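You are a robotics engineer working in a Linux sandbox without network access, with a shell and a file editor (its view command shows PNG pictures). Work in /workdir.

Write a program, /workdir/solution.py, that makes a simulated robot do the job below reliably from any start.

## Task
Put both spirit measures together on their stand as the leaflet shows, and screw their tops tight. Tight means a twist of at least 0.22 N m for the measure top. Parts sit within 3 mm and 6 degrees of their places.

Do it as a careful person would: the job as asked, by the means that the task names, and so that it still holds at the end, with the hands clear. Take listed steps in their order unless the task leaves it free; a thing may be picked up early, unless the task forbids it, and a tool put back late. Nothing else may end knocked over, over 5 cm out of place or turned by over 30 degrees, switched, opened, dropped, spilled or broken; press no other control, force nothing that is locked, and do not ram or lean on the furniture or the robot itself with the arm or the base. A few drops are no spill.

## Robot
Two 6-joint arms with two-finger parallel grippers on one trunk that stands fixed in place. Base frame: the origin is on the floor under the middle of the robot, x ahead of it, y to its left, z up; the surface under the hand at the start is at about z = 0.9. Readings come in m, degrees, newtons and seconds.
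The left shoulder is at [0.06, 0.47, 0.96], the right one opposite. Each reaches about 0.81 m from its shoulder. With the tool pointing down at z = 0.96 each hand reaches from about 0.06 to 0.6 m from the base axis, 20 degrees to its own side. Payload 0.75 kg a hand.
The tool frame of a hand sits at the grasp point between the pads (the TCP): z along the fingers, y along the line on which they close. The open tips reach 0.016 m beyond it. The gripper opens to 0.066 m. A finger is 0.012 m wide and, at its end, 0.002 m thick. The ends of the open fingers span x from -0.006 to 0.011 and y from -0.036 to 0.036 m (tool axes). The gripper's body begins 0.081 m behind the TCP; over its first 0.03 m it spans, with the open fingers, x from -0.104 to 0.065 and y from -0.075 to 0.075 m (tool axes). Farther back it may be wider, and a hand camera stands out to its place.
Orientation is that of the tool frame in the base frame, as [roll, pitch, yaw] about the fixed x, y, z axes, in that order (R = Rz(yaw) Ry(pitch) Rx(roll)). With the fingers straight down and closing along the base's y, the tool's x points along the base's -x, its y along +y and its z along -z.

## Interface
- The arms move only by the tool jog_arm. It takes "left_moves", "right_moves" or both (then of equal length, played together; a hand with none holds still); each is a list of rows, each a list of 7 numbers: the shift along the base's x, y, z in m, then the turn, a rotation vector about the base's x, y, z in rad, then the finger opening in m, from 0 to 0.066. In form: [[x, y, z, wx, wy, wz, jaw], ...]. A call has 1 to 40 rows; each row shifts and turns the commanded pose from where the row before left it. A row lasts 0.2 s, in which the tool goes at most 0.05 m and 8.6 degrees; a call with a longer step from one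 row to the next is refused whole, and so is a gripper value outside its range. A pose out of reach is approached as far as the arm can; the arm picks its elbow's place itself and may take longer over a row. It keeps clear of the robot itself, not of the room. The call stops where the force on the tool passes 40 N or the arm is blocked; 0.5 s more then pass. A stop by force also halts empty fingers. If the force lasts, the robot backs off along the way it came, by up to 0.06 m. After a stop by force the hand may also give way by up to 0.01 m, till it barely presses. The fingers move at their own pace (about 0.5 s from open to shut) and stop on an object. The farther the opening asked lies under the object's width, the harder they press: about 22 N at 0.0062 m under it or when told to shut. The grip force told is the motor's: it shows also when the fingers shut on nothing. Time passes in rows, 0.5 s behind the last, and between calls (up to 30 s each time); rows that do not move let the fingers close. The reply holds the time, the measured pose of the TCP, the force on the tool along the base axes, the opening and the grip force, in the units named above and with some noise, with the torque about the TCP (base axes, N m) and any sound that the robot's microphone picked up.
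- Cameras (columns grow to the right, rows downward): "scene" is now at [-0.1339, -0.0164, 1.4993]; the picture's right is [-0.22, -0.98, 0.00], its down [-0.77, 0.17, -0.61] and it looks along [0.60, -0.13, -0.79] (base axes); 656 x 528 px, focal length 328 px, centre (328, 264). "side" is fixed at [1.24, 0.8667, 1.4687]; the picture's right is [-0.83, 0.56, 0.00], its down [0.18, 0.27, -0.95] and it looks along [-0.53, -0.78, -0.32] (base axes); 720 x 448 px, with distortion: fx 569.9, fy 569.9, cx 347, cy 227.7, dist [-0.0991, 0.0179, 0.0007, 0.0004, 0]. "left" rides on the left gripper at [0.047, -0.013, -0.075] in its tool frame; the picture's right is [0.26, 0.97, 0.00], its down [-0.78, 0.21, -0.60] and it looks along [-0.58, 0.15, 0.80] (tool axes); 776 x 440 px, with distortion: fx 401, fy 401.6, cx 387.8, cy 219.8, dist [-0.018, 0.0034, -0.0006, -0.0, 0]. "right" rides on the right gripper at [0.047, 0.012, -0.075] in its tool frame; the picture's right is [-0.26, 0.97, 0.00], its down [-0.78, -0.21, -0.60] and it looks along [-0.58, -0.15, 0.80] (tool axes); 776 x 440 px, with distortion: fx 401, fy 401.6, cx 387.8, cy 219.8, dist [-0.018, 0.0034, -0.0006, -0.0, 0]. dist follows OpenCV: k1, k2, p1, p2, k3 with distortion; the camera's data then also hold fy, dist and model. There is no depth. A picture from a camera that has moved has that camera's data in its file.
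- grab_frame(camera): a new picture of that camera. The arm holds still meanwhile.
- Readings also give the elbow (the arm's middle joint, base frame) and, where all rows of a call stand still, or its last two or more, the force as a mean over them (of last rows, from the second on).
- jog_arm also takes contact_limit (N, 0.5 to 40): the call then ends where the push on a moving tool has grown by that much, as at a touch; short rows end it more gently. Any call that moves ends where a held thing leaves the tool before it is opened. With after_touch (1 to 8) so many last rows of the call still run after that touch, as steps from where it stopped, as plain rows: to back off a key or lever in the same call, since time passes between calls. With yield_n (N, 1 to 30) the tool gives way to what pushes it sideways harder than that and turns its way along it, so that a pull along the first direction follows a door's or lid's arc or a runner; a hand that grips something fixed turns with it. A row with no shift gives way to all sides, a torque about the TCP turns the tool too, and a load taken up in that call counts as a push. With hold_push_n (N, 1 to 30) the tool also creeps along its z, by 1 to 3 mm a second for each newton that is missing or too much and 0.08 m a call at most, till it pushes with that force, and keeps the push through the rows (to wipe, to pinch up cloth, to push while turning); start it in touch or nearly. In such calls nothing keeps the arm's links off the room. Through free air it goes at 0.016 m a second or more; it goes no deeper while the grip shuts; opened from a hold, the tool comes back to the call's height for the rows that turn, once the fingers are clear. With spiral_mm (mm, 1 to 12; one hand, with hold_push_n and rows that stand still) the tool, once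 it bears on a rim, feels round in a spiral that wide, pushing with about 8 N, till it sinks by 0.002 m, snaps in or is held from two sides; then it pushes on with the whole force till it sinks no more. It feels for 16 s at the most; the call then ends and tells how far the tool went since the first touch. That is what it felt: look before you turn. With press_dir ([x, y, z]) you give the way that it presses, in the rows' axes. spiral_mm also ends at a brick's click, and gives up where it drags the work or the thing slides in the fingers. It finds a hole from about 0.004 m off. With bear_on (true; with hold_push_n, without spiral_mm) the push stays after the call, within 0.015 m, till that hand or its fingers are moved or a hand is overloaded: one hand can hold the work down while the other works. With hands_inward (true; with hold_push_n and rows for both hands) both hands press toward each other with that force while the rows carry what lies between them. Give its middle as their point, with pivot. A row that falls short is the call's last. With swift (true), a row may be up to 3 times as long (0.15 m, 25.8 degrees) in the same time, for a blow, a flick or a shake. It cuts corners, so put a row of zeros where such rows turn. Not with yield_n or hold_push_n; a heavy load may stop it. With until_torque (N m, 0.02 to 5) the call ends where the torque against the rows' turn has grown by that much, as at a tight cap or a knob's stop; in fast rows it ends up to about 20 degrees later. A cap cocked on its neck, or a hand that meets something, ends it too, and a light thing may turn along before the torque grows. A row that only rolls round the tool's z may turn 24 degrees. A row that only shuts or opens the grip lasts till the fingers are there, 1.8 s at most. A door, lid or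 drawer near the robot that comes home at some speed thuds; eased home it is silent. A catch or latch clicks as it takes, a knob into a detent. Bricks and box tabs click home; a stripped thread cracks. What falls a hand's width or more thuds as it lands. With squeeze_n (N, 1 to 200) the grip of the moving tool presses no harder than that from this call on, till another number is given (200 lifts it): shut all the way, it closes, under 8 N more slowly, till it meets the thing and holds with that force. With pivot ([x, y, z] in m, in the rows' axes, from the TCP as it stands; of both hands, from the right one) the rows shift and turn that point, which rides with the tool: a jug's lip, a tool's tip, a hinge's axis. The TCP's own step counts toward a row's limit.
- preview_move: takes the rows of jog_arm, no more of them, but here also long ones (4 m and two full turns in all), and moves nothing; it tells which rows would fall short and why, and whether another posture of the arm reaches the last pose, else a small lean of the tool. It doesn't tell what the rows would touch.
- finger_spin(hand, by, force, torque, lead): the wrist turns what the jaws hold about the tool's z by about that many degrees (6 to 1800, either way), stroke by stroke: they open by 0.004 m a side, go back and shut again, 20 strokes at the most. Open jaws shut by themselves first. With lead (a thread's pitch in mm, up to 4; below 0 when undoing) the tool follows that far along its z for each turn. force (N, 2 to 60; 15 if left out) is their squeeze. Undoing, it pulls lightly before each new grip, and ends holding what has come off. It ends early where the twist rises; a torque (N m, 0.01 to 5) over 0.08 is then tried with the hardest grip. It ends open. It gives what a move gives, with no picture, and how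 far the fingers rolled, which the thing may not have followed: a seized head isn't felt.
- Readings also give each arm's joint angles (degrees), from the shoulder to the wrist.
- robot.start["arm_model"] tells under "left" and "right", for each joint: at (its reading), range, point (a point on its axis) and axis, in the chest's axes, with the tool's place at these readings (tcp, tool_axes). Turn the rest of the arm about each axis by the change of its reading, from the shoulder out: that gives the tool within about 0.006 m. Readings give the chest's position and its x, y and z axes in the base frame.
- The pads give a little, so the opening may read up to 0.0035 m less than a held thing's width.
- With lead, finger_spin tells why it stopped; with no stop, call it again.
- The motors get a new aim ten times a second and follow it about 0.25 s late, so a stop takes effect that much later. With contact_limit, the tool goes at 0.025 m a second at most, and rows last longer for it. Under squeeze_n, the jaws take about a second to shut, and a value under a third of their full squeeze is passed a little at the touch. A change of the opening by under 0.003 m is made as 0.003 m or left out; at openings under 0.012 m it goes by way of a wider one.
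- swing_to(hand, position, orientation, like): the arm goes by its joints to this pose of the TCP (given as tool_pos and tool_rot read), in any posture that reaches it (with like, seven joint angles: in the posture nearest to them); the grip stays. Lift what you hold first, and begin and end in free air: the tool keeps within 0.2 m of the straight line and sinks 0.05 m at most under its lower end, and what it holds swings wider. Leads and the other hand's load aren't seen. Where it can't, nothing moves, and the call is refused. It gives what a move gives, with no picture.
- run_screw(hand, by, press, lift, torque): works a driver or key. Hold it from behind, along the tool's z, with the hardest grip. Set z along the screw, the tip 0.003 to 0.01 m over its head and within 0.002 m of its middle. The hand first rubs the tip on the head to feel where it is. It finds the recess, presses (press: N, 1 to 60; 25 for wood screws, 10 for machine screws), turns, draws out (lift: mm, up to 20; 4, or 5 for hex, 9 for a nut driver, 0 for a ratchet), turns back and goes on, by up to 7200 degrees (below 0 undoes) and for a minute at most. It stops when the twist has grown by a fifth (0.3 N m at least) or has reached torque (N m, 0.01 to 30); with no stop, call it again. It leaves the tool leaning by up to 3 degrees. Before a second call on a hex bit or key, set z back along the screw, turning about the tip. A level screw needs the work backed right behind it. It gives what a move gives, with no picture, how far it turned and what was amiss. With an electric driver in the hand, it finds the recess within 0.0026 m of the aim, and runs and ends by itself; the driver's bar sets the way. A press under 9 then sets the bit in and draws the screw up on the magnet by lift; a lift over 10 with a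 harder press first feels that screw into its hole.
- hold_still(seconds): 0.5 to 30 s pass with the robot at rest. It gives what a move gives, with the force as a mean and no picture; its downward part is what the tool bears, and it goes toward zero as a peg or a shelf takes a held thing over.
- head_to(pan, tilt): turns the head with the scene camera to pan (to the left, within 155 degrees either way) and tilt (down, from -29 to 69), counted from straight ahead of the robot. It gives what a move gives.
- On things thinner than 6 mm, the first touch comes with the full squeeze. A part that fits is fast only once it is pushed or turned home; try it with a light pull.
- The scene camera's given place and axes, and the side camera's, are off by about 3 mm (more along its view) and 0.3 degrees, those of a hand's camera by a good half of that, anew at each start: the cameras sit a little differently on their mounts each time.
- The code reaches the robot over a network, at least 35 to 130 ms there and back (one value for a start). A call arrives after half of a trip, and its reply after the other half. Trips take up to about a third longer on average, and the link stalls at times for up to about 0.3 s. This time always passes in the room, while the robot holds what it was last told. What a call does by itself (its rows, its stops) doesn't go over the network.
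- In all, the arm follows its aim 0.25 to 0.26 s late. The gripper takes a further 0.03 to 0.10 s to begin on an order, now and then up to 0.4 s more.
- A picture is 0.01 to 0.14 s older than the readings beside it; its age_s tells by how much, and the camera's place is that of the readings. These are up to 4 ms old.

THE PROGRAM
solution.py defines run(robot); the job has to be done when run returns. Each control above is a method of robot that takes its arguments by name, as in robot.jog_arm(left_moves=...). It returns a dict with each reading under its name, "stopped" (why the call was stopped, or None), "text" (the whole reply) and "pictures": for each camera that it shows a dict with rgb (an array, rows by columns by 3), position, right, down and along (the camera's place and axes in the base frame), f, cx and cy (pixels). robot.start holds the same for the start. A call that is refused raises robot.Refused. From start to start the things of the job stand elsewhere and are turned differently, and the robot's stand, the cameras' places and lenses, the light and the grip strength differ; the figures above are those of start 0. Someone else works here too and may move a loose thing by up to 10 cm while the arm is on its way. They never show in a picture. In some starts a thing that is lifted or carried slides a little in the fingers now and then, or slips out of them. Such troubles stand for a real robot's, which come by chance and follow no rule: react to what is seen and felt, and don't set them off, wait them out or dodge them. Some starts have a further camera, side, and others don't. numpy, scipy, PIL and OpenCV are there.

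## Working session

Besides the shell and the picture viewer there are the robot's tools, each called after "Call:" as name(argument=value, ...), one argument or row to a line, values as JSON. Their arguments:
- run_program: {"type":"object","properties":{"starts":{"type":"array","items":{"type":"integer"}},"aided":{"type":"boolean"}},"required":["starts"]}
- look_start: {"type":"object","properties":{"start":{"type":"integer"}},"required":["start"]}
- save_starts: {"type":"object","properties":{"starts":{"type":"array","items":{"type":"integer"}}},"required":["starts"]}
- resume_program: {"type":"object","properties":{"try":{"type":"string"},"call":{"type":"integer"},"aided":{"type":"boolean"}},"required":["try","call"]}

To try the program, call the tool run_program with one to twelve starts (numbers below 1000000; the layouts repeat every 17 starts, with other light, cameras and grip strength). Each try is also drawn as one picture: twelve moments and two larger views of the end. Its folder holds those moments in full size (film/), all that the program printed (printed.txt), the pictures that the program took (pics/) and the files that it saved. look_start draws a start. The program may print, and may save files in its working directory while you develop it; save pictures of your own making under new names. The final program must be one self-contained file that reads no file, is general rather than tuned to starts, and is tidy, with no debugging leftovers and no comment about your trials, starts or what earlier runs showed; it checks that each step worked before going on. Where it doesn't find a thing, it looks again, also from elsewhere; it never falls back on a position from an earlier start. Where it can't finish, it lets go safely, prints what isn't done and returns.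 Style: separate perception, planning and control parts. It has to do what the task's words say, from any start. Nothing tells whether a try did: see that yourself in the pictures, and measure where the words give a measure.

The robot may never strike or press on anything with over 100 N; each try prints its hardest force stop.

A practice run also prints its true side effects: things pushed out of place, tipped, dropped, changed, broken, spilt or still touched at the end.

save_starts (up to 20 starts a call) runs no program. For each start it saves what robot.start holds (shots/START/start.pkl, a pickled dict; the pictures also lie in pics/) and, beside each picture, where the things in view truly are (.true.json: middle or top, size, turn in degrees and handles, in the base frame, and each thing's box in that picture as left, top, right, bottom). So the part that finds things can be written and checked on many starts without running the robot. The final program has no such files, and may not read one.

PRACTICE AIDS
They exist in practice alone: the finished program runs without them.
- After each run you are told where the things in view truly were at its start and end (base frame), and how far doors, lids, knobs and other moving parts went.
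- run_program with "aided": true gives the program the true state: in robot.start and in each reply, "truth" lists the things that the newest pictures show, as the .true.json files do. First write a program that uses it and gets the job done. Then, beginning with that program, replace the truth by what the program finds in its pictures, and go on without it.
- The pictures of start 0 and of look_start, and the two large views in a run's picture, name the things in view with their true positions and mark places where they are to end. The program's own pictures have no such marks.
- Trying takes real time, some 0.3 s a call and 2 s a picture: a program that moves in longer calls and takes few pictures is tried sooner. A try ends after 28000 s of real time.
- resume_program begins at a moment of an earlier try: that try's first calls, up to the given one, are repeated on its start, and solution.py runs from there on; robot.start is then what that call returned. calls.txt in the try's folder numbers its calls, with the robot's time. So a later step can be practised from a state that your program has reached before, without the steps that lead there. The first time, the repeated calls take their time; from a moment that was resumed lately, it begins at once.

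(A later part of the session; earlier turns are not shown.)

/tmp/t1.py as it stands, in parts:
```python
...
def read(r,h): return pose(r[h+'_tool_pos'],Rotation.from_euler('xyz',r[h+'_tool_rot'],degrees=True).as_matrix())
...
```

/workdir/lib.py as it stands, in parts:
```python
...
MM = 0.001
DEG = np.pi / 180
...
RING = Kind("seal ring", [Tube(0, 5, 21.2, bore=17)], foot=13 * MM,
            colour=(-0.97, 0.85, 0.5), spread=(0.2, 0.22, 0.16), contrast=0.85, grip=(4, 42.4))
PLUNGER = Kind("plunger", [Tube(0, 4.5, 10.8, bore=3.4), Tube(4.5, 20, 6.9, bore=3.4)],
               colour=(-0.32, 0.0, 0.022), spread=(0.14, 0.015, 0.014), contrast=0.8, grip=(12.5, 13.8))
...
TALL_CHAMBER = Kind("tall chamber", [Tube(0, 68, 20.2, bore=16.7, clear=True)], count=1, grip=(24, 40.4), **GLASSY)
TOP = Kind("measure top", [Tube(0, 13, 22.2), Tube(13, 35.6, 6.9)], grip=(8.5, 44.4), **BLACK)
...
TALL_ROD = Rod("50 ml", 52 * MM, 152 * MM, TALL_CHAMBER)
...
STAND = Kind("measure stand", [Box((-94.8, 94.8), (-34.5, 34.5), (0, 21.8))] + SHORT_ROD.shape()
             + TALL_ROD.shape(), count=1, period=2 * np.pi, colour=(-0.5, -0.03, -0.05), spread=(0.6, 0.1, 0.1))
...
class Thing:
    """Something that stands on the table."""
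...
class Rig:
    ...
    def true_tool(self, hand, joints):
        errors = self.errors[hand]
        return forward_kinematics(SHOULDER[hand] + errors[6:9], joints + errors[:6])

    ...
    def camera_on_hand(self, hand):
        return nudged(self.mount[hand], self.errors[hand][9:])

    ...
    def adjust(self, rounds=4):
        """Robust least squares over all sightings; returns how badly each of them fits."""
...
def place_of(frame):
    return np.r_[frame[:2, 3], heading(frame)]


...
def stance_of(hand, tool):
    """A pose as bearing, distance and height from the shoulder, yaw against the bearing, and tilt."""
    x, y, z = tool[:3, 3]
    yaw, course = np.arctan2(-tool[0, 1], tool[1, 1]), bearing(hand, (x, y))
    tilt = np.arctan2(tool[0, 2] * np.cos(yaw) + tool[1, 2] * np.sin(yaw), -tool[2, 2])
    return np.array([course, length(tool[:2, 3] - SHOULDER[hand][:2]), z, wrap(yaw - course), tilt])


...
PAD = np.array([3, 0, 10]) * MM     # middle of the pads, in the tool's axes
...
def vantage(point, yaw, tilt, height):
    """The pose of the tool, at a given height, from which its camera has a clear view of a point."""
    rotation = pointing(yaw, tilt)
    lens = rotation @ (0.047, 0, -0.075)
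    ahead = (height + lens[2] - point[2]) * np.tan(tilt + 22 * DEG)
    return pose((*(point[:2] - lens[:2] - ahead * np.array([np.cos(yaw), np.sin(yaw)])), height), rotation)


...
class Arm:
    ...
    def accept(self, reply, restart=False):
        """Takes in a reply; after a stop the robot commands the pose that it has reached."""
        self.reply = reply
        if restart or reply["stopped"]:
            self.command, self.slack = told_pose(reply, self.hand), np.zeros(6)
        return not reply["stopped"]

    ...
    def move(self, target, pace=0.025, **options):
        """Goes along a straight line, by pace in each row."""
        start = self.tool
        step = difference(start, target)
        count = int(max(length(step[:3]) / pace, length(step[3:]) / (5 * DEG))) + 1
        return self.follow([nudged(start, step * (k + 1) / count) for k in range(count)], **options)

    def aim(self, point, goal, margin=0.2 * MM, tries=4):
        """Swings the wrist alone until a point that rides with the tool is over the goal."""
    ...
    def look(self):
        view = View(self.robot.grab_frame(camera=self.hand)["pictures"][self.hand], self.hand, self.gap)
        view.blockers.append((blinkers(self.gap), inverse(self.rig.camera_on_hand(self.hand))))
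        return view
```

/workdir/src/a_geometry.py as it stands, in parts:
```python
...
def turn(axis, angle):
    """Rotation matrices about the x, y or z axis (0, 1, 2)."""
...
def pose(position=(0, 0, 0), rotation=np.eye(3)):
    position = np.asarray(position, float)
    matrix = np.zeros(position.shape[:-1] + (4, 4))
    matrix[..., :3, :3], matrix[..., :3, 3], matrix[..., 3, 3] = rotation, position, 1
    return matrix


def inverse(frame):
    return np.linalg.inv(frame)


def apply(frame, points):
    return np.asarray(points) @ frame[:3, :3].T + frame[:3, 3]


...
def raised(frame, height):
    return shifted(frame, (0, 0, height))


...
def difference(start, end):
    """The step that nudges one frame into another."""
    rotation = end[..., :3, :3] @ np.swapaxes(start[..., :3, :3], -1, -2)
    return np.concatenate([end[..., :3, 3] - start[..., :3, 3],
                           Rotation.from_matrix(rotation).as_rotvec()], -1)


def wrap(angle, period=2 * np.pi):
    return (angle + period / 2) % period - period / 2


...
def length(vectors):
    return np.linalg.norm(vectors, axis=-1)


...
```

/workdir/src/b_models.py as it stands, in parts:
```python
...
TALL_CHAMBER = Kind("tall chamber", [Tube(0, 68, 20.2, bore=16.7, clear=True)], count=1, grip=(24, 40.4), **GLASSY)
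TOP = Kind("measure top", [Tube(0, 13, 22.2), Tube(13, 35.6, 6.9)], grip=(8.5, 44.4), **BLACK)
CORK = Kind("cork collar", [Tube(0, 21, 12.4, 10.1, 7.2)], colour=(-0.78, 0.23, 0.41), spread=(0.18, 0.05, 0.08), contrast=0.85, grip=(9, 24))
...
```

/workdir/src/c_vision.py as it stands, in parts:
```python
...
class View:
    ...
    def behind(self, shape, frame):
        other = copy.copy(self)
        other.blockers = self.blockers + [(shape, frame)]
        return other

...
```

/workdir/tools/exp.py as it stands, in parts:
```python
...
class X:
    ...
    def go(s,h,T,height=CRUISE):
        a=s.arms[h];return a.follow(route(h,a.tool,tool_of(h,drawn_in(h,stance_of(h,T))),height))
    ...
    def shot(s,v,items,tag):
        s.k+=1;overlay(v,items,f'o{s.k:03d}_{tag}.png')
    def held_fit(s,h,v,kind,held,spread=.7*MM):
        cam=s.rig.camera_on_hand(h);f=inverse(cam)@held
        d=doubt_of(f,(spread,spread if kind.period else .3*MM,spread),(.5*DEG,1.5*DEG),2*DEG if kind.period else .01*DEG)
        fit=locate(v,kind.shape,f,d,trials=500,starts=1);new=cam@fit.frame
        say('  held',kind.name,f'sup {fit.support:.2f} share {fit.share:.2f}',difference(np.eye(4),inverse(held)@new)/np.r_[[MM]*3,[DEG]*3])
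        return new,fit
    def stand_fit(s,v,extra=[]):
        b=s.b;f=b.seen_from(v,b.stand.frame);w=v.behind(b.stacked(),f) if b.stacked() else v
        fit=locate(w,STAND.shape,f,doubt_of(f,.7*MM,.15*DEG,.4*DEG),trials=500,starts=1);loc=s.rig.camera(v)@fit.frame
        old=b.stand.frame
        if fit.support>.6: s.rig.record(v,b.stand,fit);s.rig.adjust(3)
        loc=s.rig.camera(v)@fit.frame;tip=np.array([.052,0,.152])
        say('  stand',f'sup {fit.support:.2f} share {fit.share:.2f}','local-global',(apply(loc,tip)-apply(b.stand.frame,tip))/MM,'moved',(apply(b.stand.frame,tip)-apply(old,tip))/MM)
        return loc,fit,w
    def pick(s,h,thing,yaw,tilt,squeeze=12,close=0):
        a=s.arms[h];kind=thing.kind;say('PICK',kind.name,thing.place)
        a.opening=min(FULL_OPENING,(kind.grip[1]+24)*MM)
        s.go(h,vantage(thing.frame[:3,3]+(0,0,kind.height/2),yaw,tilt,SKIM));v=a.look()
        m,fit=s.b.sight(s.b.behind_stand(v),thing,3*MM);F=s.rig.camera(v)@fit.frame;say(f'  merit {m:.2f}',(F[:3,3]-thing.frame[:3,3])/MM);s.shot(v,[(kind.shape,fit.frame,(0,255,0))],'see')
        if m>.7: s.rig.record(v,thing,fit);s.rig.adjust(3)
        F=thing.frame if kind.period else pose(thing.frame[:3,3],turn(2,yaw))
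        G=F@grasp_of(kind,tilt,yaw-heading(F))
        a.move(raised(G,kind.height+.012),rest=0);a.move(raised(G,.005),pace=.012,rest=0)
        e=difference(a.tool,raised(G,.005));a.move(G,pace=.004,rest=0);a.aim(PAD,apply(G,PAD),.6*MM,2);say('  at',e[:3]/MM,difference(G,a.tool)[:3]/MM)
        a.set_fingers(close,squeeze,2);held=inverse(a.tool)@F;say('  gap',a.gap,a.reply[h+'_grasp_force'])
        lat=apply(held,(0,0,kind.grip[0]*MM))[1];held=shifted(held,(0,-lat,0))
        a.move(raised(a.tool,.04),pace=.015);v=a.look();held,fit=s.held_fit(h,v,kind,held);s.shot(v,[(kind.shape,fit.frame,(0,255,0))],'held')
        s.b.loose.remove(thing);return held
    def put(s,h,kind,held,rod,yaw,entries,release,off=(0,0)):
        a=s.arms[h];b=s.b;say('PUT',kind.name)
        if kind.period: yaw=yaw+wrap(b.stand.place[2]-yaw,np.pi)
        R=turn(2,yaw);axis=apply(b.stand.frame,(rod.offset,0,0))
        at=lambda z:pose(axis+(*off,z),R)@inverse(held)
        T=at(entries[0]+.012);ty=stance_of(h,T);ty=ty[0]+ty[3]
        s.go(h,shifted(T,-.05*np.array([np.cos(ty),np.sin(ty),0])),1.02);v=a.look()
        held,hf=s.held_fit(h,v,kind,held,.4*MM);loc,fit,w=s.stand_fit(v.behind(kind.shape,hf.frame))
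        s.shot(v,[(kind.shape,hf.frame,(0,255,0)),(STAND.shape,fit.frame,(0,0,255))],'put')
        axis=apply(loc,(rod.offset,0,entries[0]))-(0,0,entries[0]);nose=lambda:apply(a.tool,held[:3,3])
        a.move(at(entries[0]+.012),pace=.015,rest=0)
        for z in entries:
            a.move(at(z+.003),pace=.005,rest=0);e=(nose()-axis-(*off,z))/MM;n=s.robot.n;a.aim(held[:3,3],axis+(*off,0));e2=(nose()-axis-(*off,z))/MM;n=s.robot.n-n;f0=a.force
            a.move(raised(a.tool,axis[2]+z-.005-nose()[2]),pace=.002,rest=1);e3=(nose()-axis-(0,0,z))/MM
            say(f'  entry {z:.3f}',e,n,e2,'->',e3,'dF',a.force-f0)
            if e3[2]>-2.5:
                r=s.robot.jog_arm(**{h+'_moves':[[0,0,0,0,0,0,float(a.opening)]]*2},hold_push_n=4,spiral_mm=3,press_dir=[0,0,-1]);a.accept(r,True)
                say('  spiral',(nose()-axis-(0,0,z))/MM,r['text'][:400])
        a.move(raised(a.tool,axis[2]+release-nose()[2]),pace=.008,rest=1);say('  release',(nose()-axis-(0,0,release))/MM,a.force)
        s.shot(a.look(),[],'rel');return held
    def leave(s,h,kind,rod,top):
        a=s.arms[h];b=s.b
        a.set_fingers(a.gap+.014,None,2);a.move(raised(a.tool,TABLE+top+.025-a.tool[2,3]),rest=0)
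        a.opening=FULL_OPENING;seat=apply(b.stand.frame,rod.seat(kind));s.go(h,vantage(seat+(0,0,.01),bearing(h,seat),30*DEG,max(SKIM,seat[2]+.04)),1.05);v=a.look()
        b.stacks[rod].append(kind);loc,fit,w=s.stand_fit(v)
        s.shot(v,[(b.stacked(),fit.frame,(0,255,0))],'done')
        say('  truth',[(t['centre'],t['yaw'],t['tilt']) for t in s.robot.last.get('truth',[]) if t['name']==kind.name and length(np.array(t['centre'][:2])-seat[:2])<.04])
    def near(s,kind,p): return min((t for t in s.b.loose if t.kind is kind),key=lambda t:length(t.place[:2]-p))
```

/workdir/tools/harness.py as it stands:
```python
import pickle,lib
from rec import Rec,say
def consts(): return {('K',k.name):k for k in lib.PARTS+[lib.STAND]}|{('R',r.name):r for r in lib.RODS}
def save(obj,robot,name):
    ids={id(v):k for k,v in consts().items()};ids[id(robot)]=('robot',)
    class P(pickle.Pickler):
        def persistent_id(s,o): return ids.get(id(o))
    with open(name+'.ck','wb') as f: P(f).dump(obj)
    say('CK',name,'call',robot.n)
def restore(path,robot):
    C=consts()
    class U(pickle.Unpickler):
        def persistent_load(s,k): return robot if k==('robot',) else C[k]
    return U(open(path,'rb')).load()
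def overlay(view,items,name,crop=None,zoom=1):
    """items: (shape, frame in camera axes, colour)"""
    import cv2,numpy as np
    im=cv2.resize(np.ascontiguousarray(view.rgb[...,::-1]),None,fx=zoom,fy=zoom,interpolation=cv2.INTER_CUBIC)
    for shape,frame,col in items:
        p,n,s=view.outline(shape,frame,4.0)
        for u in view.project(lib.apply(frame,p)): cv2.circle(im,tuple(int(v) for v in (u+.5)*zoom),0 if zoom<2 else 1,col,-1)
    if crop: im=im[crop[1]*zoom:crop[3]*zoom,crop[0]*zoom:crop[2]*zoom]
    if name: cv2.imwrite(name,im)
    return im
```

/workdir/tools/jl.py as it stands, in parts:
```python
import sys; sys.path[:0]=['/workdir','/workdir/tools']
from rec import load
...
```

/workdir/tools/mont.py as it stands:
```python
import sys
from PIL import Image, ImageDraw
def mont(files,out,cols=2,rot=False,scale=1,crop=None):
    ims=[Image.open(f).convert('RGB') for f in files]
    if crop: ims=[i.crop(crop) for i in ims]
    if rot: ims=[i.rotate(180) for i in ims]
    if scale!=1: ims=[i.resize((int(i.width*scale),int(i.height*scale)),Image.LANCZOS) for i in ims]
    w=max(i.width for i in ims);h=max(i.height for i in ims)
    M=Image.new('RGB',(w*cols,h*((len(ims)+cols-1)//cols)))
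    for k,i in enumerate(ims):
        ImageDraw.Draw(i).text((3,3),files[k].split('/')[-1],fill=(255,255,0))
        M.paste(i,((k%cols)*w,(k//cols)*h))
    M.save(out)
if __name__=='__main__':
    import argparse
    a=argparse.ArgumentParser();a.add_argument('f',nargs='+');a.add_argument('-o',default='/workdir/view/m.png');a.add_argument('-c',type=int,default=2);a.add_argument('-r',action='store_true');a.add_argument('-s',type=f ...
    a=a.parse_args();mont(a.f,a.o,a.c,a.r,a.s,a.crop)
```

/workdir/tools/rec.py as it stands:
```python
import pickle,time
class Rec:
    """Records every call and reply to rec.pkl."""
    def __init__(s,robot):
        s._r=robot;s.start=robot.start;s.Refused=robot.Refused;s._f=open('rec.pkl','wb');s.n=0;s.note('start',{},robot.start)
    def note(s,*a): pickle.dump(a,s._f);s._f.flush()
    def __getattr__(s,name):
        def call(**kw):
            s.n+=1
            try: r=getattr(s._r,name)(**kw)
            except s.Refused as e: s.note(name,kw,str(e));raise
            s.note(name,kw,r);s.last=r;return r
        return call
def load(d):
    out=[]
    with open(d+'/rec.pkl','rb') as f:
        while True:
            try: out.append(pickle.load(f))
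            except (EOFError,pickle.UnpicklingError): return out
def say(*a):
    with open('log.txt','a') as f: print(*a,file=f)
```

```bash
cd /workdir
python3 - <<'E'
s=open('tools/exp.py').read()
a=s.index('    def put(');b=s.index('    def leave(')
s=s[:a]+'''    def put(s,h,kind,held,rod,yaw,entries,release,off=(0,0),probe=.009,spiral=True):
        a=s.arms[h];b=s.b;say('PUT',kind.name)
        if kind.period: yaw=yaw+wrap(b.stand.place[2]-yaw,np.pi)
        R=turn(2,yaw);axis=apply(b.stand.frame,(rod.offset,0,0))
        at=lambda z:pose(axis+(*off,z),R)@inverse(held)
        T=at(max(entries[0],.152)+.012);ty=stance_of(h,T)
        s.go(h,vantage(axis+(0,0,.022),ty[0]+ty[3],ty[4]-0*DEG,T[2,3]),1.02);v=a.look()
        held,hf=s.held_fit(h,v,kind,held,.4*MM);loc,fit,w=s.stand_fit(v.behind(kind.shape,hf.frame))
        s.shot(w,[(STAND.shape,fit.frame,(0,0,255))],'put');s.shot(v,[(kind.shape,hf.frame,(0,255,0))],'hld')
        axis=apply(loc,(rod.offset,0,entries[0]))-(0,0,entries[0]);nose=lambda:apply(a.tool,held[:3,3])
        a.move(at(max(entries[0],.152)+.012),pace=.015,rest=1)
        for z in entries:
            a.move(at(z+.004),pace=.006,rest=2);e=(nose()-axis-(*off,z))/MM;n=s.robot.n;a.aim(held[:3,3],axis+(*off,0),.6*MM,3);e2=(nose()-axis-(*off,z))/MM;n=s.robot.n-n;f0=a.force
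            if not probe: break
            a.move(raised(a.tool,axis[2]+z-probe-nose()[2]),pace=.003,rest=2);e3=(nose()-axis-(0,0,z))/MM
            say(f'  entry {z:.3f}',e,n,e2,'->',e3,'dF',a.force-f0)
            if e3[2]>-3 and spiral: s.spiral(h);say('  spiral',(nose()-axis-(0,0,z))/MM)
        if release is not None:
            a.move(raised(a.tool,axis[2]+release-nose()[2]),pace=.008,rest=2);say('  release',(nose()-axis-(0,0,release))/MM,a.force)
        s.shot(a.look(),[],'rel');s.held=held;s.axis=axis;return held
    def nose(s,h): return (apply(s.arms[h].tool,s.held[:3,3])-s.axis)/MM
    def tell(s,h,r,t0):
        say('   ',f"{r['clock']-t0:.1f}s",r['stopped'],[l for l in r['text'].split('\\n') if not l.startswith(('left','chest','head','clock','right_joint','right_elbow','right joints'))])
    def spiral(s,h,push=4,mm=3):
        a=s.arms[h];t0=a.reply['clock']
        r=s.robot.jog_arm(**{h+'_moves':[[0,0,0,0,0,0,float(a.opening)]]*2},hold_push_n=push,press_dir=[0,0,-1],**({'spiral_mm':mm} if mm else {}));a.accept(r,True);s.tell(h,r,t0)
'''+s[b:]
s=s.replace("        if fit.support>.6: s.rig.record","""        if length((loc-old)[:2,3])>1.2*MM: b.stand=Thing(STAND,place_of(loc));say('  stand moved')
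        if fit.support>.6: s.rig.record""").replace("a.aim(PAD,apply(G,PAD),.6*MM,2)","a.aim(PAD,apply(G,PAD),.8*MM,2)").replace("a.move(raised(G,.005),pace=.012,rest=0)","a.move(raised(G,.005),pace=.012,rest=2)").replace("a.move(G,pace=.004,rest=0)","a.move(G,pace=.004,rest=2)")
open('tools/exp.py','w').write(s)
E
cat > solution.py <<'E'
import sys; sys.path[:0]=['/workdir','/workdir/tools']
from exp import *
def run(robot):
    robot=Rec(robot);x=restore('/workdir/runs/014_start0/body.ck',robot);robot.n=115;h='right';rod=TALL_ROD;a=x.arms[h];x.k=0
    t=x.near(RING,(.446,-.445));held=x.pick(h,t,7*DEG,10*DEG,close=.040);x.put(h,RING,held,rod,50*DEG,[.078],.070,probe=.006,spiral=False);x.leave(h,RING,rod,.152);save(x,robot,'ring')
    t=x.near(PLUNGER,(.331,-.056));held=x.pick(h,t,20*DEG,10*DEG,20);x.put(h,PLUNGER,held,rod,50*DEG,[.152],.079);x.leave(h,PLUNGER,rod,.152);save(x,robot,'plunger')
    t=x.near(TALL_CHAMBER,(.318,-.314));held=x.pick(h,t,30*DEG,10*DEG,12);x.put(h,TALL_CHAMBER,held,rod,50*DEG,[.078],.071);x.leave(h,TALL_CHAMBER,rod,.152);save(x,robot,'chamber')
    t=x.near(TOP,(.321,-.196));held=x.pick(h,t,45*DEG,0*DEG,20);x.put(h,TOP,held,rod,50*DEG,[.152],None,probe=0);say(x.nose(h));save(x,robot,'above')
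    x.spiral(h);say(x.nose(h));x.shot(a.look(),[],'top');save(x,robot,'on')
    for k in range(3):
        t0=a.reply['clock'];r=robot.finger_spin(hand=h,by=360,force=15,torque=.3,lead=1.0);a.accept(r,True);x.tell(h,r,t0);say(x.nose(h));x.shot(a.look(),[],'spin')
        say([(t['centre'],t['yaw'],t['tilt']) for t in robot.last['truth'] if t['name']=='measure top'])
E
tail -3 runs/014_start0/calls.txt
```

```text
113 226.7 s jog_arm
114 229.0 s jog_arm
115 229.1 s grab_frame
```

Call:
resume_program(
  try="014_start0",
  call=115,
  aided=true,
)

```text
start 0: the program ran to its end; ended at 387 s after 88 calls; force stops 0; side effects: ms stand is still touched; picture: runs/016_start0/film.png
truly, at the start (base frame, m): measure stand middle [0.395, -0.03, 0.976], turned -90.0 degrees; push bar middle [0.273, -0.088, 0.906], turned 91.0 degrees; spring middle [0.292, 0.034, 0.909], turned -45.0 degrees; valve body middle [0.406, -0.276, 0.913], turned 10.0 degrees; seal ring middle [0.446, -0.445, 0.915], turned -83.0 degrees; plunger middle [0.331, -0.056, 0.91], turned -19.0 degrees; short chamber middle [0.373, 0.24, 0.921], turned -84.0 degrees; cork collar middle [0.421, -0.34, 0.91], turned 56.0 degrees; push bar middle [0.295, 0.147, 0.906], turned 103.0 degrees; spring middle [0.458, -0.049, 0.909], turned 164.0 degrees; valve body middle [0.299, -0.445, 0.913], turned 28.0 degrees; seal ring middle [0.455, -0.52, 0.915], turned -83.0 degrees; plunger middle [0.375, 0.136, 0.91], turned 156.0 degrees; tall chamber middle [0.318, -0.314, 0.934], turned -174.0 degrees; cork collar middle [0.373, -0.537, 0.91], turned 13.0 degrees; measure top middle [0.321, -0.196, 0.918], turned 18.0 degrees
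truly, at the end (base frame, m): measure stand middle [0.392, -0.033, 0.976], turned -92.0 degrees; push bar middle [0.391, -0.085, 0.928], turned 97.0 degrees; spring middle [0.391, -0.084, 0.943], turned -60.0 degrees; valve body middle [0.406, -0.276, 0.913], turned 10.0 degrees; seal ring middle [0.447, -0.445, 0.915], turned -84.0 degrees; plunger middle [0.391, -0.085, 0.989], turned 14.0 degrees; short chamber middle [0.373, 0.24, 0.921], turned -84.0 degrees; cork collar middle [0.421, -0.34, 0.91], turned 56.0 degrees; push bar middle [0.295, 0.147, 0.906], turned 103.0 degrees; spring middle [0.458, -0.049, 0.909], turned 164.0 degrees; valve body middle [0.391, -0.084, 0.966], turned 74.0 degrees; seal ring middle [0.455, -0.52, 0.915], turned -83.0 degrees; plunger middle [0.375, 0.136, 0.91], turned 156.0 degrees; tall chamber middle [0.392, -0.085, 1.001], turned -153.0 degrees; cork collar middle [0.373, -0.537, 0.91], turned 13.0 degrees; measure top middle [0.673, -0.315, 0.918], turned 133.0 degrees
```

```bash
cd /workdir; cat runs/016_start0/log.txt; ls runs/016_start0/o*.png | xargs -n1 basename | tr '\n' ' '
```

```text
PICK seal ring [ 0.45 -0.45 -0.48]
  merit 1.08 [-0.35  0.08  1.7 ]
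  at [2.25 0.85 1.77] [ 0.11  0.17 -1.92]
  gap 0.0398 0.6
  held seal ring sup 0.25 share 0.93 [-1.72  0.23 -0.31  0.17 -2.16  0.  ]
PUT seal ring
  held seal ring sup 0.19 share 0.93 [ 0.18 -0.03  0.38 -0.06 -2.71  0.  ]
  stand moved
  stand sup 0.72 share 0.35 local-global [-0.28  0.69 -1.51] moved [-2.46 -1.92  0.  ]
  entry 0.078 [-0.19 -2.08 -2.82] 3 [-0.06  0.84 -1.9 ] -> [ 1.5   2.74 -3.77] dF [3.4 4.  3.5]
  release [1.76 2.61 2.83] [4.3 5.3 8.4]
  stand sup 0.86 share 0.33 local-global [-0.51 -0.26 -0.43] moved [-1.13 -0.19  0.  ]
  truth []
CK ring call 138
PICK plunger [ 0.33 -0.06  0.27]
  merit 1.05 [-0.17  0.37  0.71]
  at [-0.63 -1.08 -1.27] [-0.07  0.29 -0.45]
  gap 0.0125 21.9
  held plunger sup 0.58 share 0.63 [ 1.   -0.33 -0.41 -0.09  1.42  0.  ]
PUT plunger
  held plunger sup 0.60 share 0.63 [ 0.02 -0.05 -0.11 -0.08  0.14  0.  ]
  stand moved
  stand sup 0.65 share 0.41 local-global [0.05 0.13 0.35] moved [ 1.11 -0.85  0.  ]
  entry 0.152 [0.58 0.79 5.48] 2 [0.02 0.26 1.8 ] -> [ 0.75  2.31 -0.67] dF [ 9.  10.1 11.2]
    7.6s stopped in row 2 (right hand): it sank and bears again, or is held from two sides; the commanded pose is now the measured one ['right_tool_pos: [0.3922, -0.0825, 1.0611]', 'right_tool_rot: [-177.6, 12.6, -126.3]', 'right_wrist_force: [-3.2, -2.9, 1.1]', 'right_mean force: [0.3, -0.21, 7.87]', 'right_torque: [0.11, -0.03, -0.01]', 'right_finger_gap: 0.0125', 'right_grasp_force: 22.5', 'the right tool went since the first touch: [-0.0022, -0.0006, -0.0127]', 'stopped in row 2 (right hand): it sank and bears again, or is held from two sides; the commanded pose is now the measured one']
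  spiral [ -0.88   1.86 -13.22]
  release [-0.91  1.69 -0.52] [ 2.5  3.7 13.4]
  stand moved
  stand sup 0.85 share 0.29 local-global [ 0.44 -0.45 -0.44] moved [-1.63  1.07  0.  ]
  truth [([0.391, -0.084, 0.989], 13.0, 0)]
CK plunger call 160
PICK tall chamber [ 0.32 -0.32 -0.88]
  merit 1.23 [-0.02  0.28  1.28]
  at [-1.09 -0.19 -2.65] [-0.35  0.39 -1.28]
  gap 0.0396 10.9
  held tall chamber sup 0.56 share 0.99 [ 0.73 -0.22  0.54 -0.35 -1.08  0.  ]
PUT tall chamber
  held tall chamber sup 0.60 share 0.98 [ 0.05  0.11 -0.03  0.1  -0.08  0.  ]
  stand moved
  stand sup 0.39 share 0.42 local-global [-0.05  0.41  0.29] moved [1.75 0.41 0.  ]
  entry 0.078 [ 0.12  0.41 -0.57] 0 [ 0.12  0.41 -0.57] -> [-0.56  0.04 -6.38] dF [-1.5 -0.7 -0.6]
  release [-0.56  0.04  0.52] [4.8 6.5 1.7]
  stand sup 0.81 share 0.29 local-global [ 0.29 -0.2  -0.29] moved [-1.44 -0.38  0.  ]
  truth [([0.391, -0.085, 1.001], -154.0, 0)]
CK chamber call 180
PICK measure top [ 0.32 -0.2   0.72]
  merit 0.96 [-1.31 -1.04  3.32]
  at [0.26 0.38 1.1 ] [-0.   -0.46  0.43]
  gap 0.0431 21.7
  held measure top sup 0.51 share 0.97 [-0.5   0.07  1.09 -0.67 -1.3   0.  ]
PUT measure top
  held measure top sup 0.47 share 0.97 [ 0.01  0.03  0.35 -0.11 -0.5   0.  ]
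  stand moved
  stand sup 0.67 share 0.24 local-global [-0.27  0.41 -0.78] moved [ 2.13 -0.16  0.  ]
[  0.42   0.32 166.21]
CK above call 195
    12.6s None ['right_tool_pos: [0.3943, -0.081, 1.0775]', 'right_tool_rot: [-179.2, -0.9, -127.6]', 'right_wrist_force: [1.0, -0.3, -0.2]', 'right_mean force: [-0.65, -0.98, 0.71]', 'right_torque: [0.03, -0.03, 0.0]', 'right_finger_gap: 0.0429', 'right_grasp_force: 22.2', 'right hand out of reach, approached as far as the arm can: row 2 (row 2: joint 3, 5 at its end (1 is at the shoulder); short by 0.0 m and 0.0 degrees)']
[  0.42   1.24 163.52]
CK on call 197
    21.4s the grip shut on nothing ['right_tool_pos: [0.3942, -0.078, 1.0614]', 'right_tool_rot: [179.6, 2.1, 59.7]', 'right_wrist_force: [5.4, 9.0, 1.0]', 'right_mean force: [5.55, 9.47, 1.38]', 'right_torque: [-0.03, 0.16, 0.03]', 'right_finger_gap: 0.0', 'right_grasp_force: 12.3', 'fingers rolled: 150.0', 'strokes: 2', 'stopped: the grip shut on nothing']
[ -0.01   4.06 147.42]
[([0.673, -0.315, 0.918], 133.0, 113)]
    2.1s the jaws are shut, and hold nothing ['right_tool_pos: [0.3943, -0.0781, 1.0616]', 'right_tool_rot: [179.6, 2.1, 59.7]', 'right_wrist_force: [4.6, 8.4, -1.1]', 'right_mean force: [4.81, 8.6, 0.62]', 'right_torque: [-0.06, 0.11, 0.04]', 'right_finger_gap: 0.0', 'right_grasp_force: 12.3', 'fingers rolled: 0.0', 'strokes: 0', 'stopped: the jaws are shut, and hold nothing']
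[  0.1    3.96 147.63]
[([0.673, -0.315, 0.918], 133.0, 113)]
    2.3s the jaws are shut, and hold nothing ['right_tool_pos: [0.3943, -0.0782, 1.0619]', 'right_tool_rot: [179.6, 2.0, 59.7]', 'right_wrist_force: [3.8, 7.5, -0.4]', 'right_mean force: [4.32, 7.71, 0.22]', 'right_torque: [-0.02, 0.09, 0.0]', 'right_finger_gap: 0.0', 'right_grasp_force: 12.4', 'fingers rolled: 0.0', 'strokes: 0', 'stopped: the jaws are shut, and hold nothing']
[  0.1    3.89 147.92]
[([0.673, -0.315, 0.918], 133.0, 113)]
o001_see.png o002_held.png o003_put.png o004_hld.png o005_rel.png o006_done.png o007_see.png o008_held.png o009_put.png o010_hld.png o011_rel.png o012_done.png o013_see.png o014_held.png o015_put.png o016_hld.png o017_rel.png o018_done.png o019_see.png o020_held.png o021_put.png o022_hld.png o023_rel.png o024_top.png o025_spin.png o026_spin.png o027_spin.png 
```

```bash
cd /workdir; python3 tools/mont.py runs/016_start0/o00[1235]*.png runs/016_start0/o009*.png runs/016_start0/o01[278]*.png runs/016_start0/o02[145]*.png runs/016_start0/o015*.png -c 3 -s 0.66
```

```text
(no output)
```

View /workdir/view/m.png

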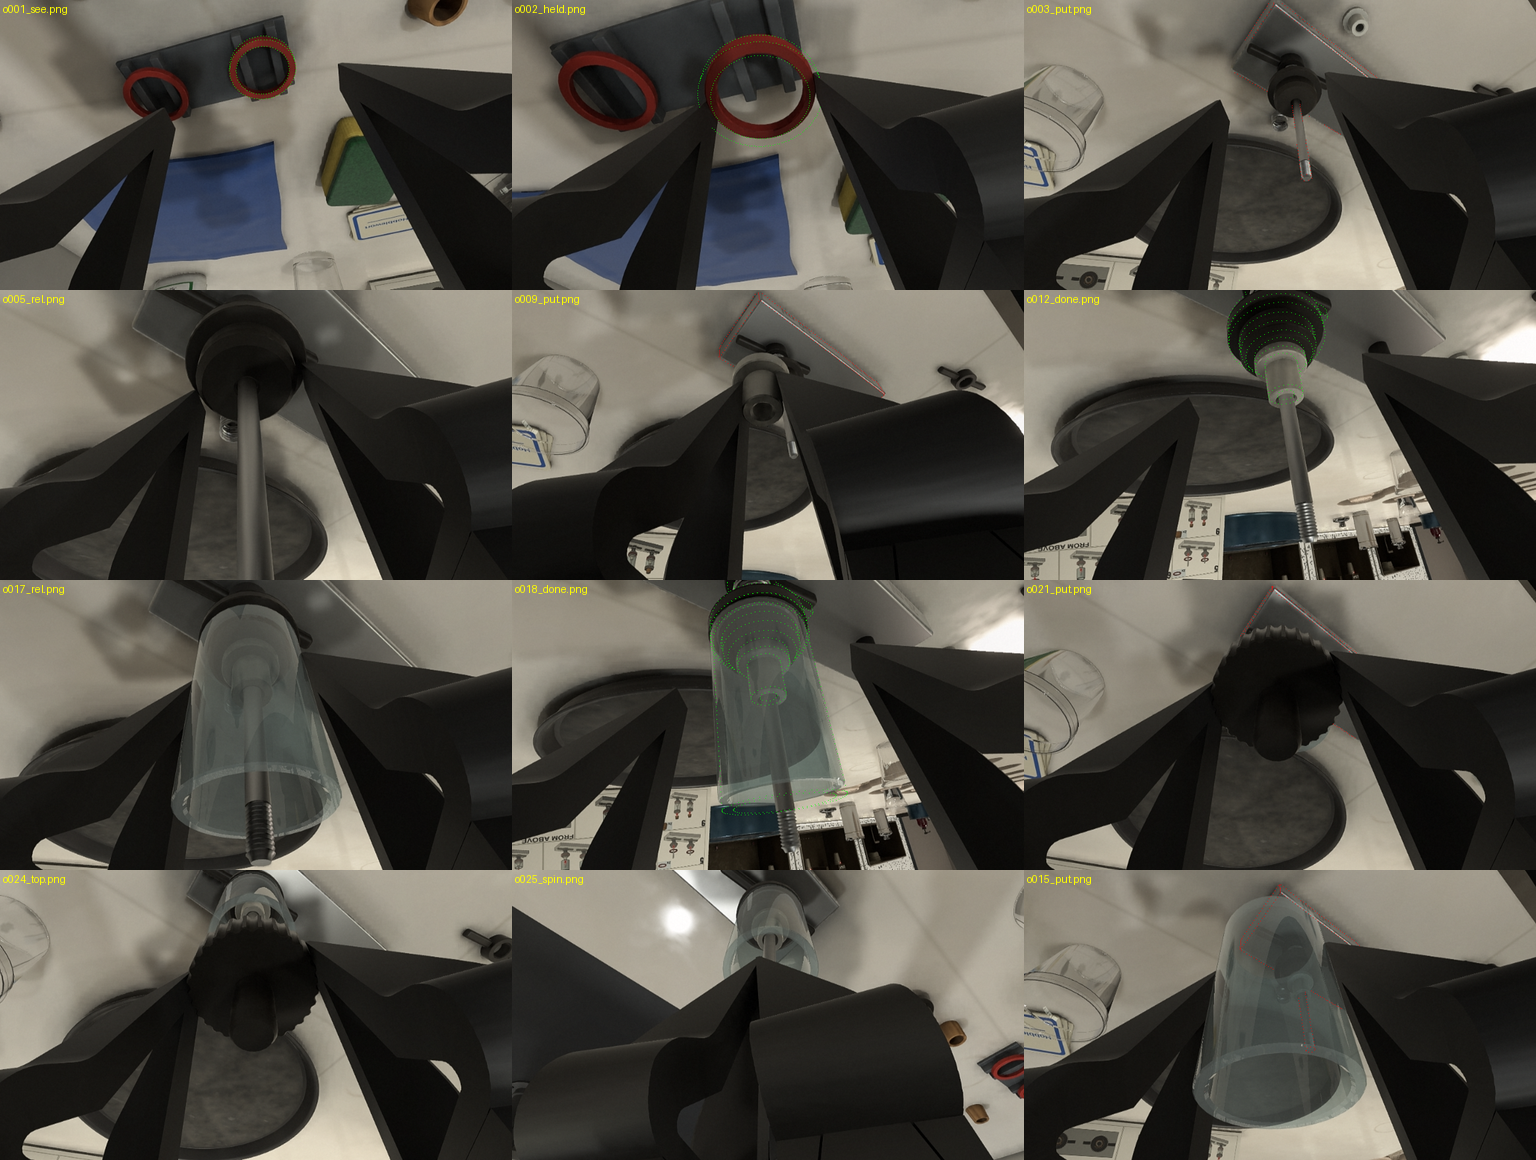

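```bash
cd /workdir
cat > /tmp/t6.py <<'E'
import sys; sys.path[:0]=['/workdir','/workdir/tools']
from exp import *
from rec import load
x=restore('runs/016_start0/above.ck',None);rig=x.rig
st=list(dict.fromkeys(s.thing for s in rig.sightings if s.thing and s.thing.kind is STAND))
S=[s for s in rig.sightings if s.thing in st and s.hand=='right']
print([st.index(s.thing) for s in S]);print(rig.errors['right']*1000)
new=Thing(STAND,st[-1].place.copy())
for s in S[3:]: s.thing=new
for k in range(3): m=rig.adjust(4)
print(rig.errors['right']*1000,new.place)
tip=np.array([.052,0,.152])
for s,e in zip(rig.sightings,m):
    if s.hand=='right' and (s.thing is None or s.thing.kind is STAND):
        cam=rig.true_tool(s.hand,s.joints)@rig.camera_on_hand(s.hand)
        if s.thing is None: print('fingers',round(e,1));continue
        F=cam@s.frame;print(f'{e:5.1f}',(apply(F,tip)-apply(s.thing.frame,tip))/MM,difference(s.thing.frame,F)[3:]/DEG,(s.joints/DEG).round())
print(np.percentile(m,[25,50,75,90]),len(m))
E
python3 /tmp/t6.py; python3 tools/mont.py runs/016_start0/o00[369]*.png runs/016_start0/o012*.png -c 2
```

```text
[0, 0, 0, 0, 0, 0, 0, 0, 1, 1, 2, 3, 4, 5]
[-12.47  -7.52   2.54  31.58   0.09  52.62   1.51  -1.24  -0.97  -0.44   1.05   0.74  -3.68   3.08   1.13]
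[-13.27  -7.2    2.73  31.69  -0.31  51.9    1.54  -1.17  -0.71  -0.48   1.04   0.77  -4.     3.08   1.1 ] [ 0.4  -0.03 -1.6 ]
fingers 3.4
  1.7 [-0.21 -0.33  0.31] [ 0.08 -0.04  0.05] [55. 15. 66. -1. 84.  4.]
fingers 3.3
  2.0 [-0.13 -0.31  0.12] [ 0.13 -0.12  0.01] [ 67.  38.  32. -10. 105.  59.]
  2.3 [-0.21  0.1  -0.46] [-0.01 -0.05 -0.03] [ 45.  14.  74.   5.  66. -21.]
  6.1 [ 0.58  0.41 -0.92] [ 0.18 -0.21  0.28] [50. 12. 94. -2. 43. -3.]
  3.3 [ 0.63  1.24 -1.14] [-0.04 -0.05  0.42] [50.  9. 83. -1. 55. -4.]
  7.5 [ 0.36  0.25 -1.33] [ 0.24 -0.21  0.27] [50. 15. 90. -2. 44. -2.]
  9.3 [ 0.56 -0.12 -1.04] [-0.03 -0.3  -0.15] [51. 28. 52. -2. 92. -3.]
  5.3 [-0.1  -0.34 -1.08] [ 0.38 -0.13  0.05] [50. 19. 87. -2. 45. -3.]
  7.5 [ 0.82  0.69 -1.2 ] [-0.19 -0.2   0.44] [50. 23. 61. -2. 88. -4.]
  3.0 [-0.5  -0.53 -0.12] [ 0.06 -0.02 -0.17] [50. 20. 84. -2. 47. -3.]
  8.4 [ 0.84 -0.98  0.5 ] [-0.07  0.07 -0.18] [49. 16. 67. -0. 84. -5.]
  4.6 [-0.34 -0.57 -0.36] [ 0.2   0.15 -0.37] [50. 20. 81. -2. 49. -3.]
  2.6 [-0.15 -0.26 -0.24] [ 0.1   0.1  -0.11] [50. 21. 82. -2. 48. -3.]
  9.7 [ 1.41  0.28 -0.77] [-0.14 -0.12  0.65] [ 50.  36.  40.  -2. 105.  -3.]
[2.25 3.14 5.07 8.88] 70
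```

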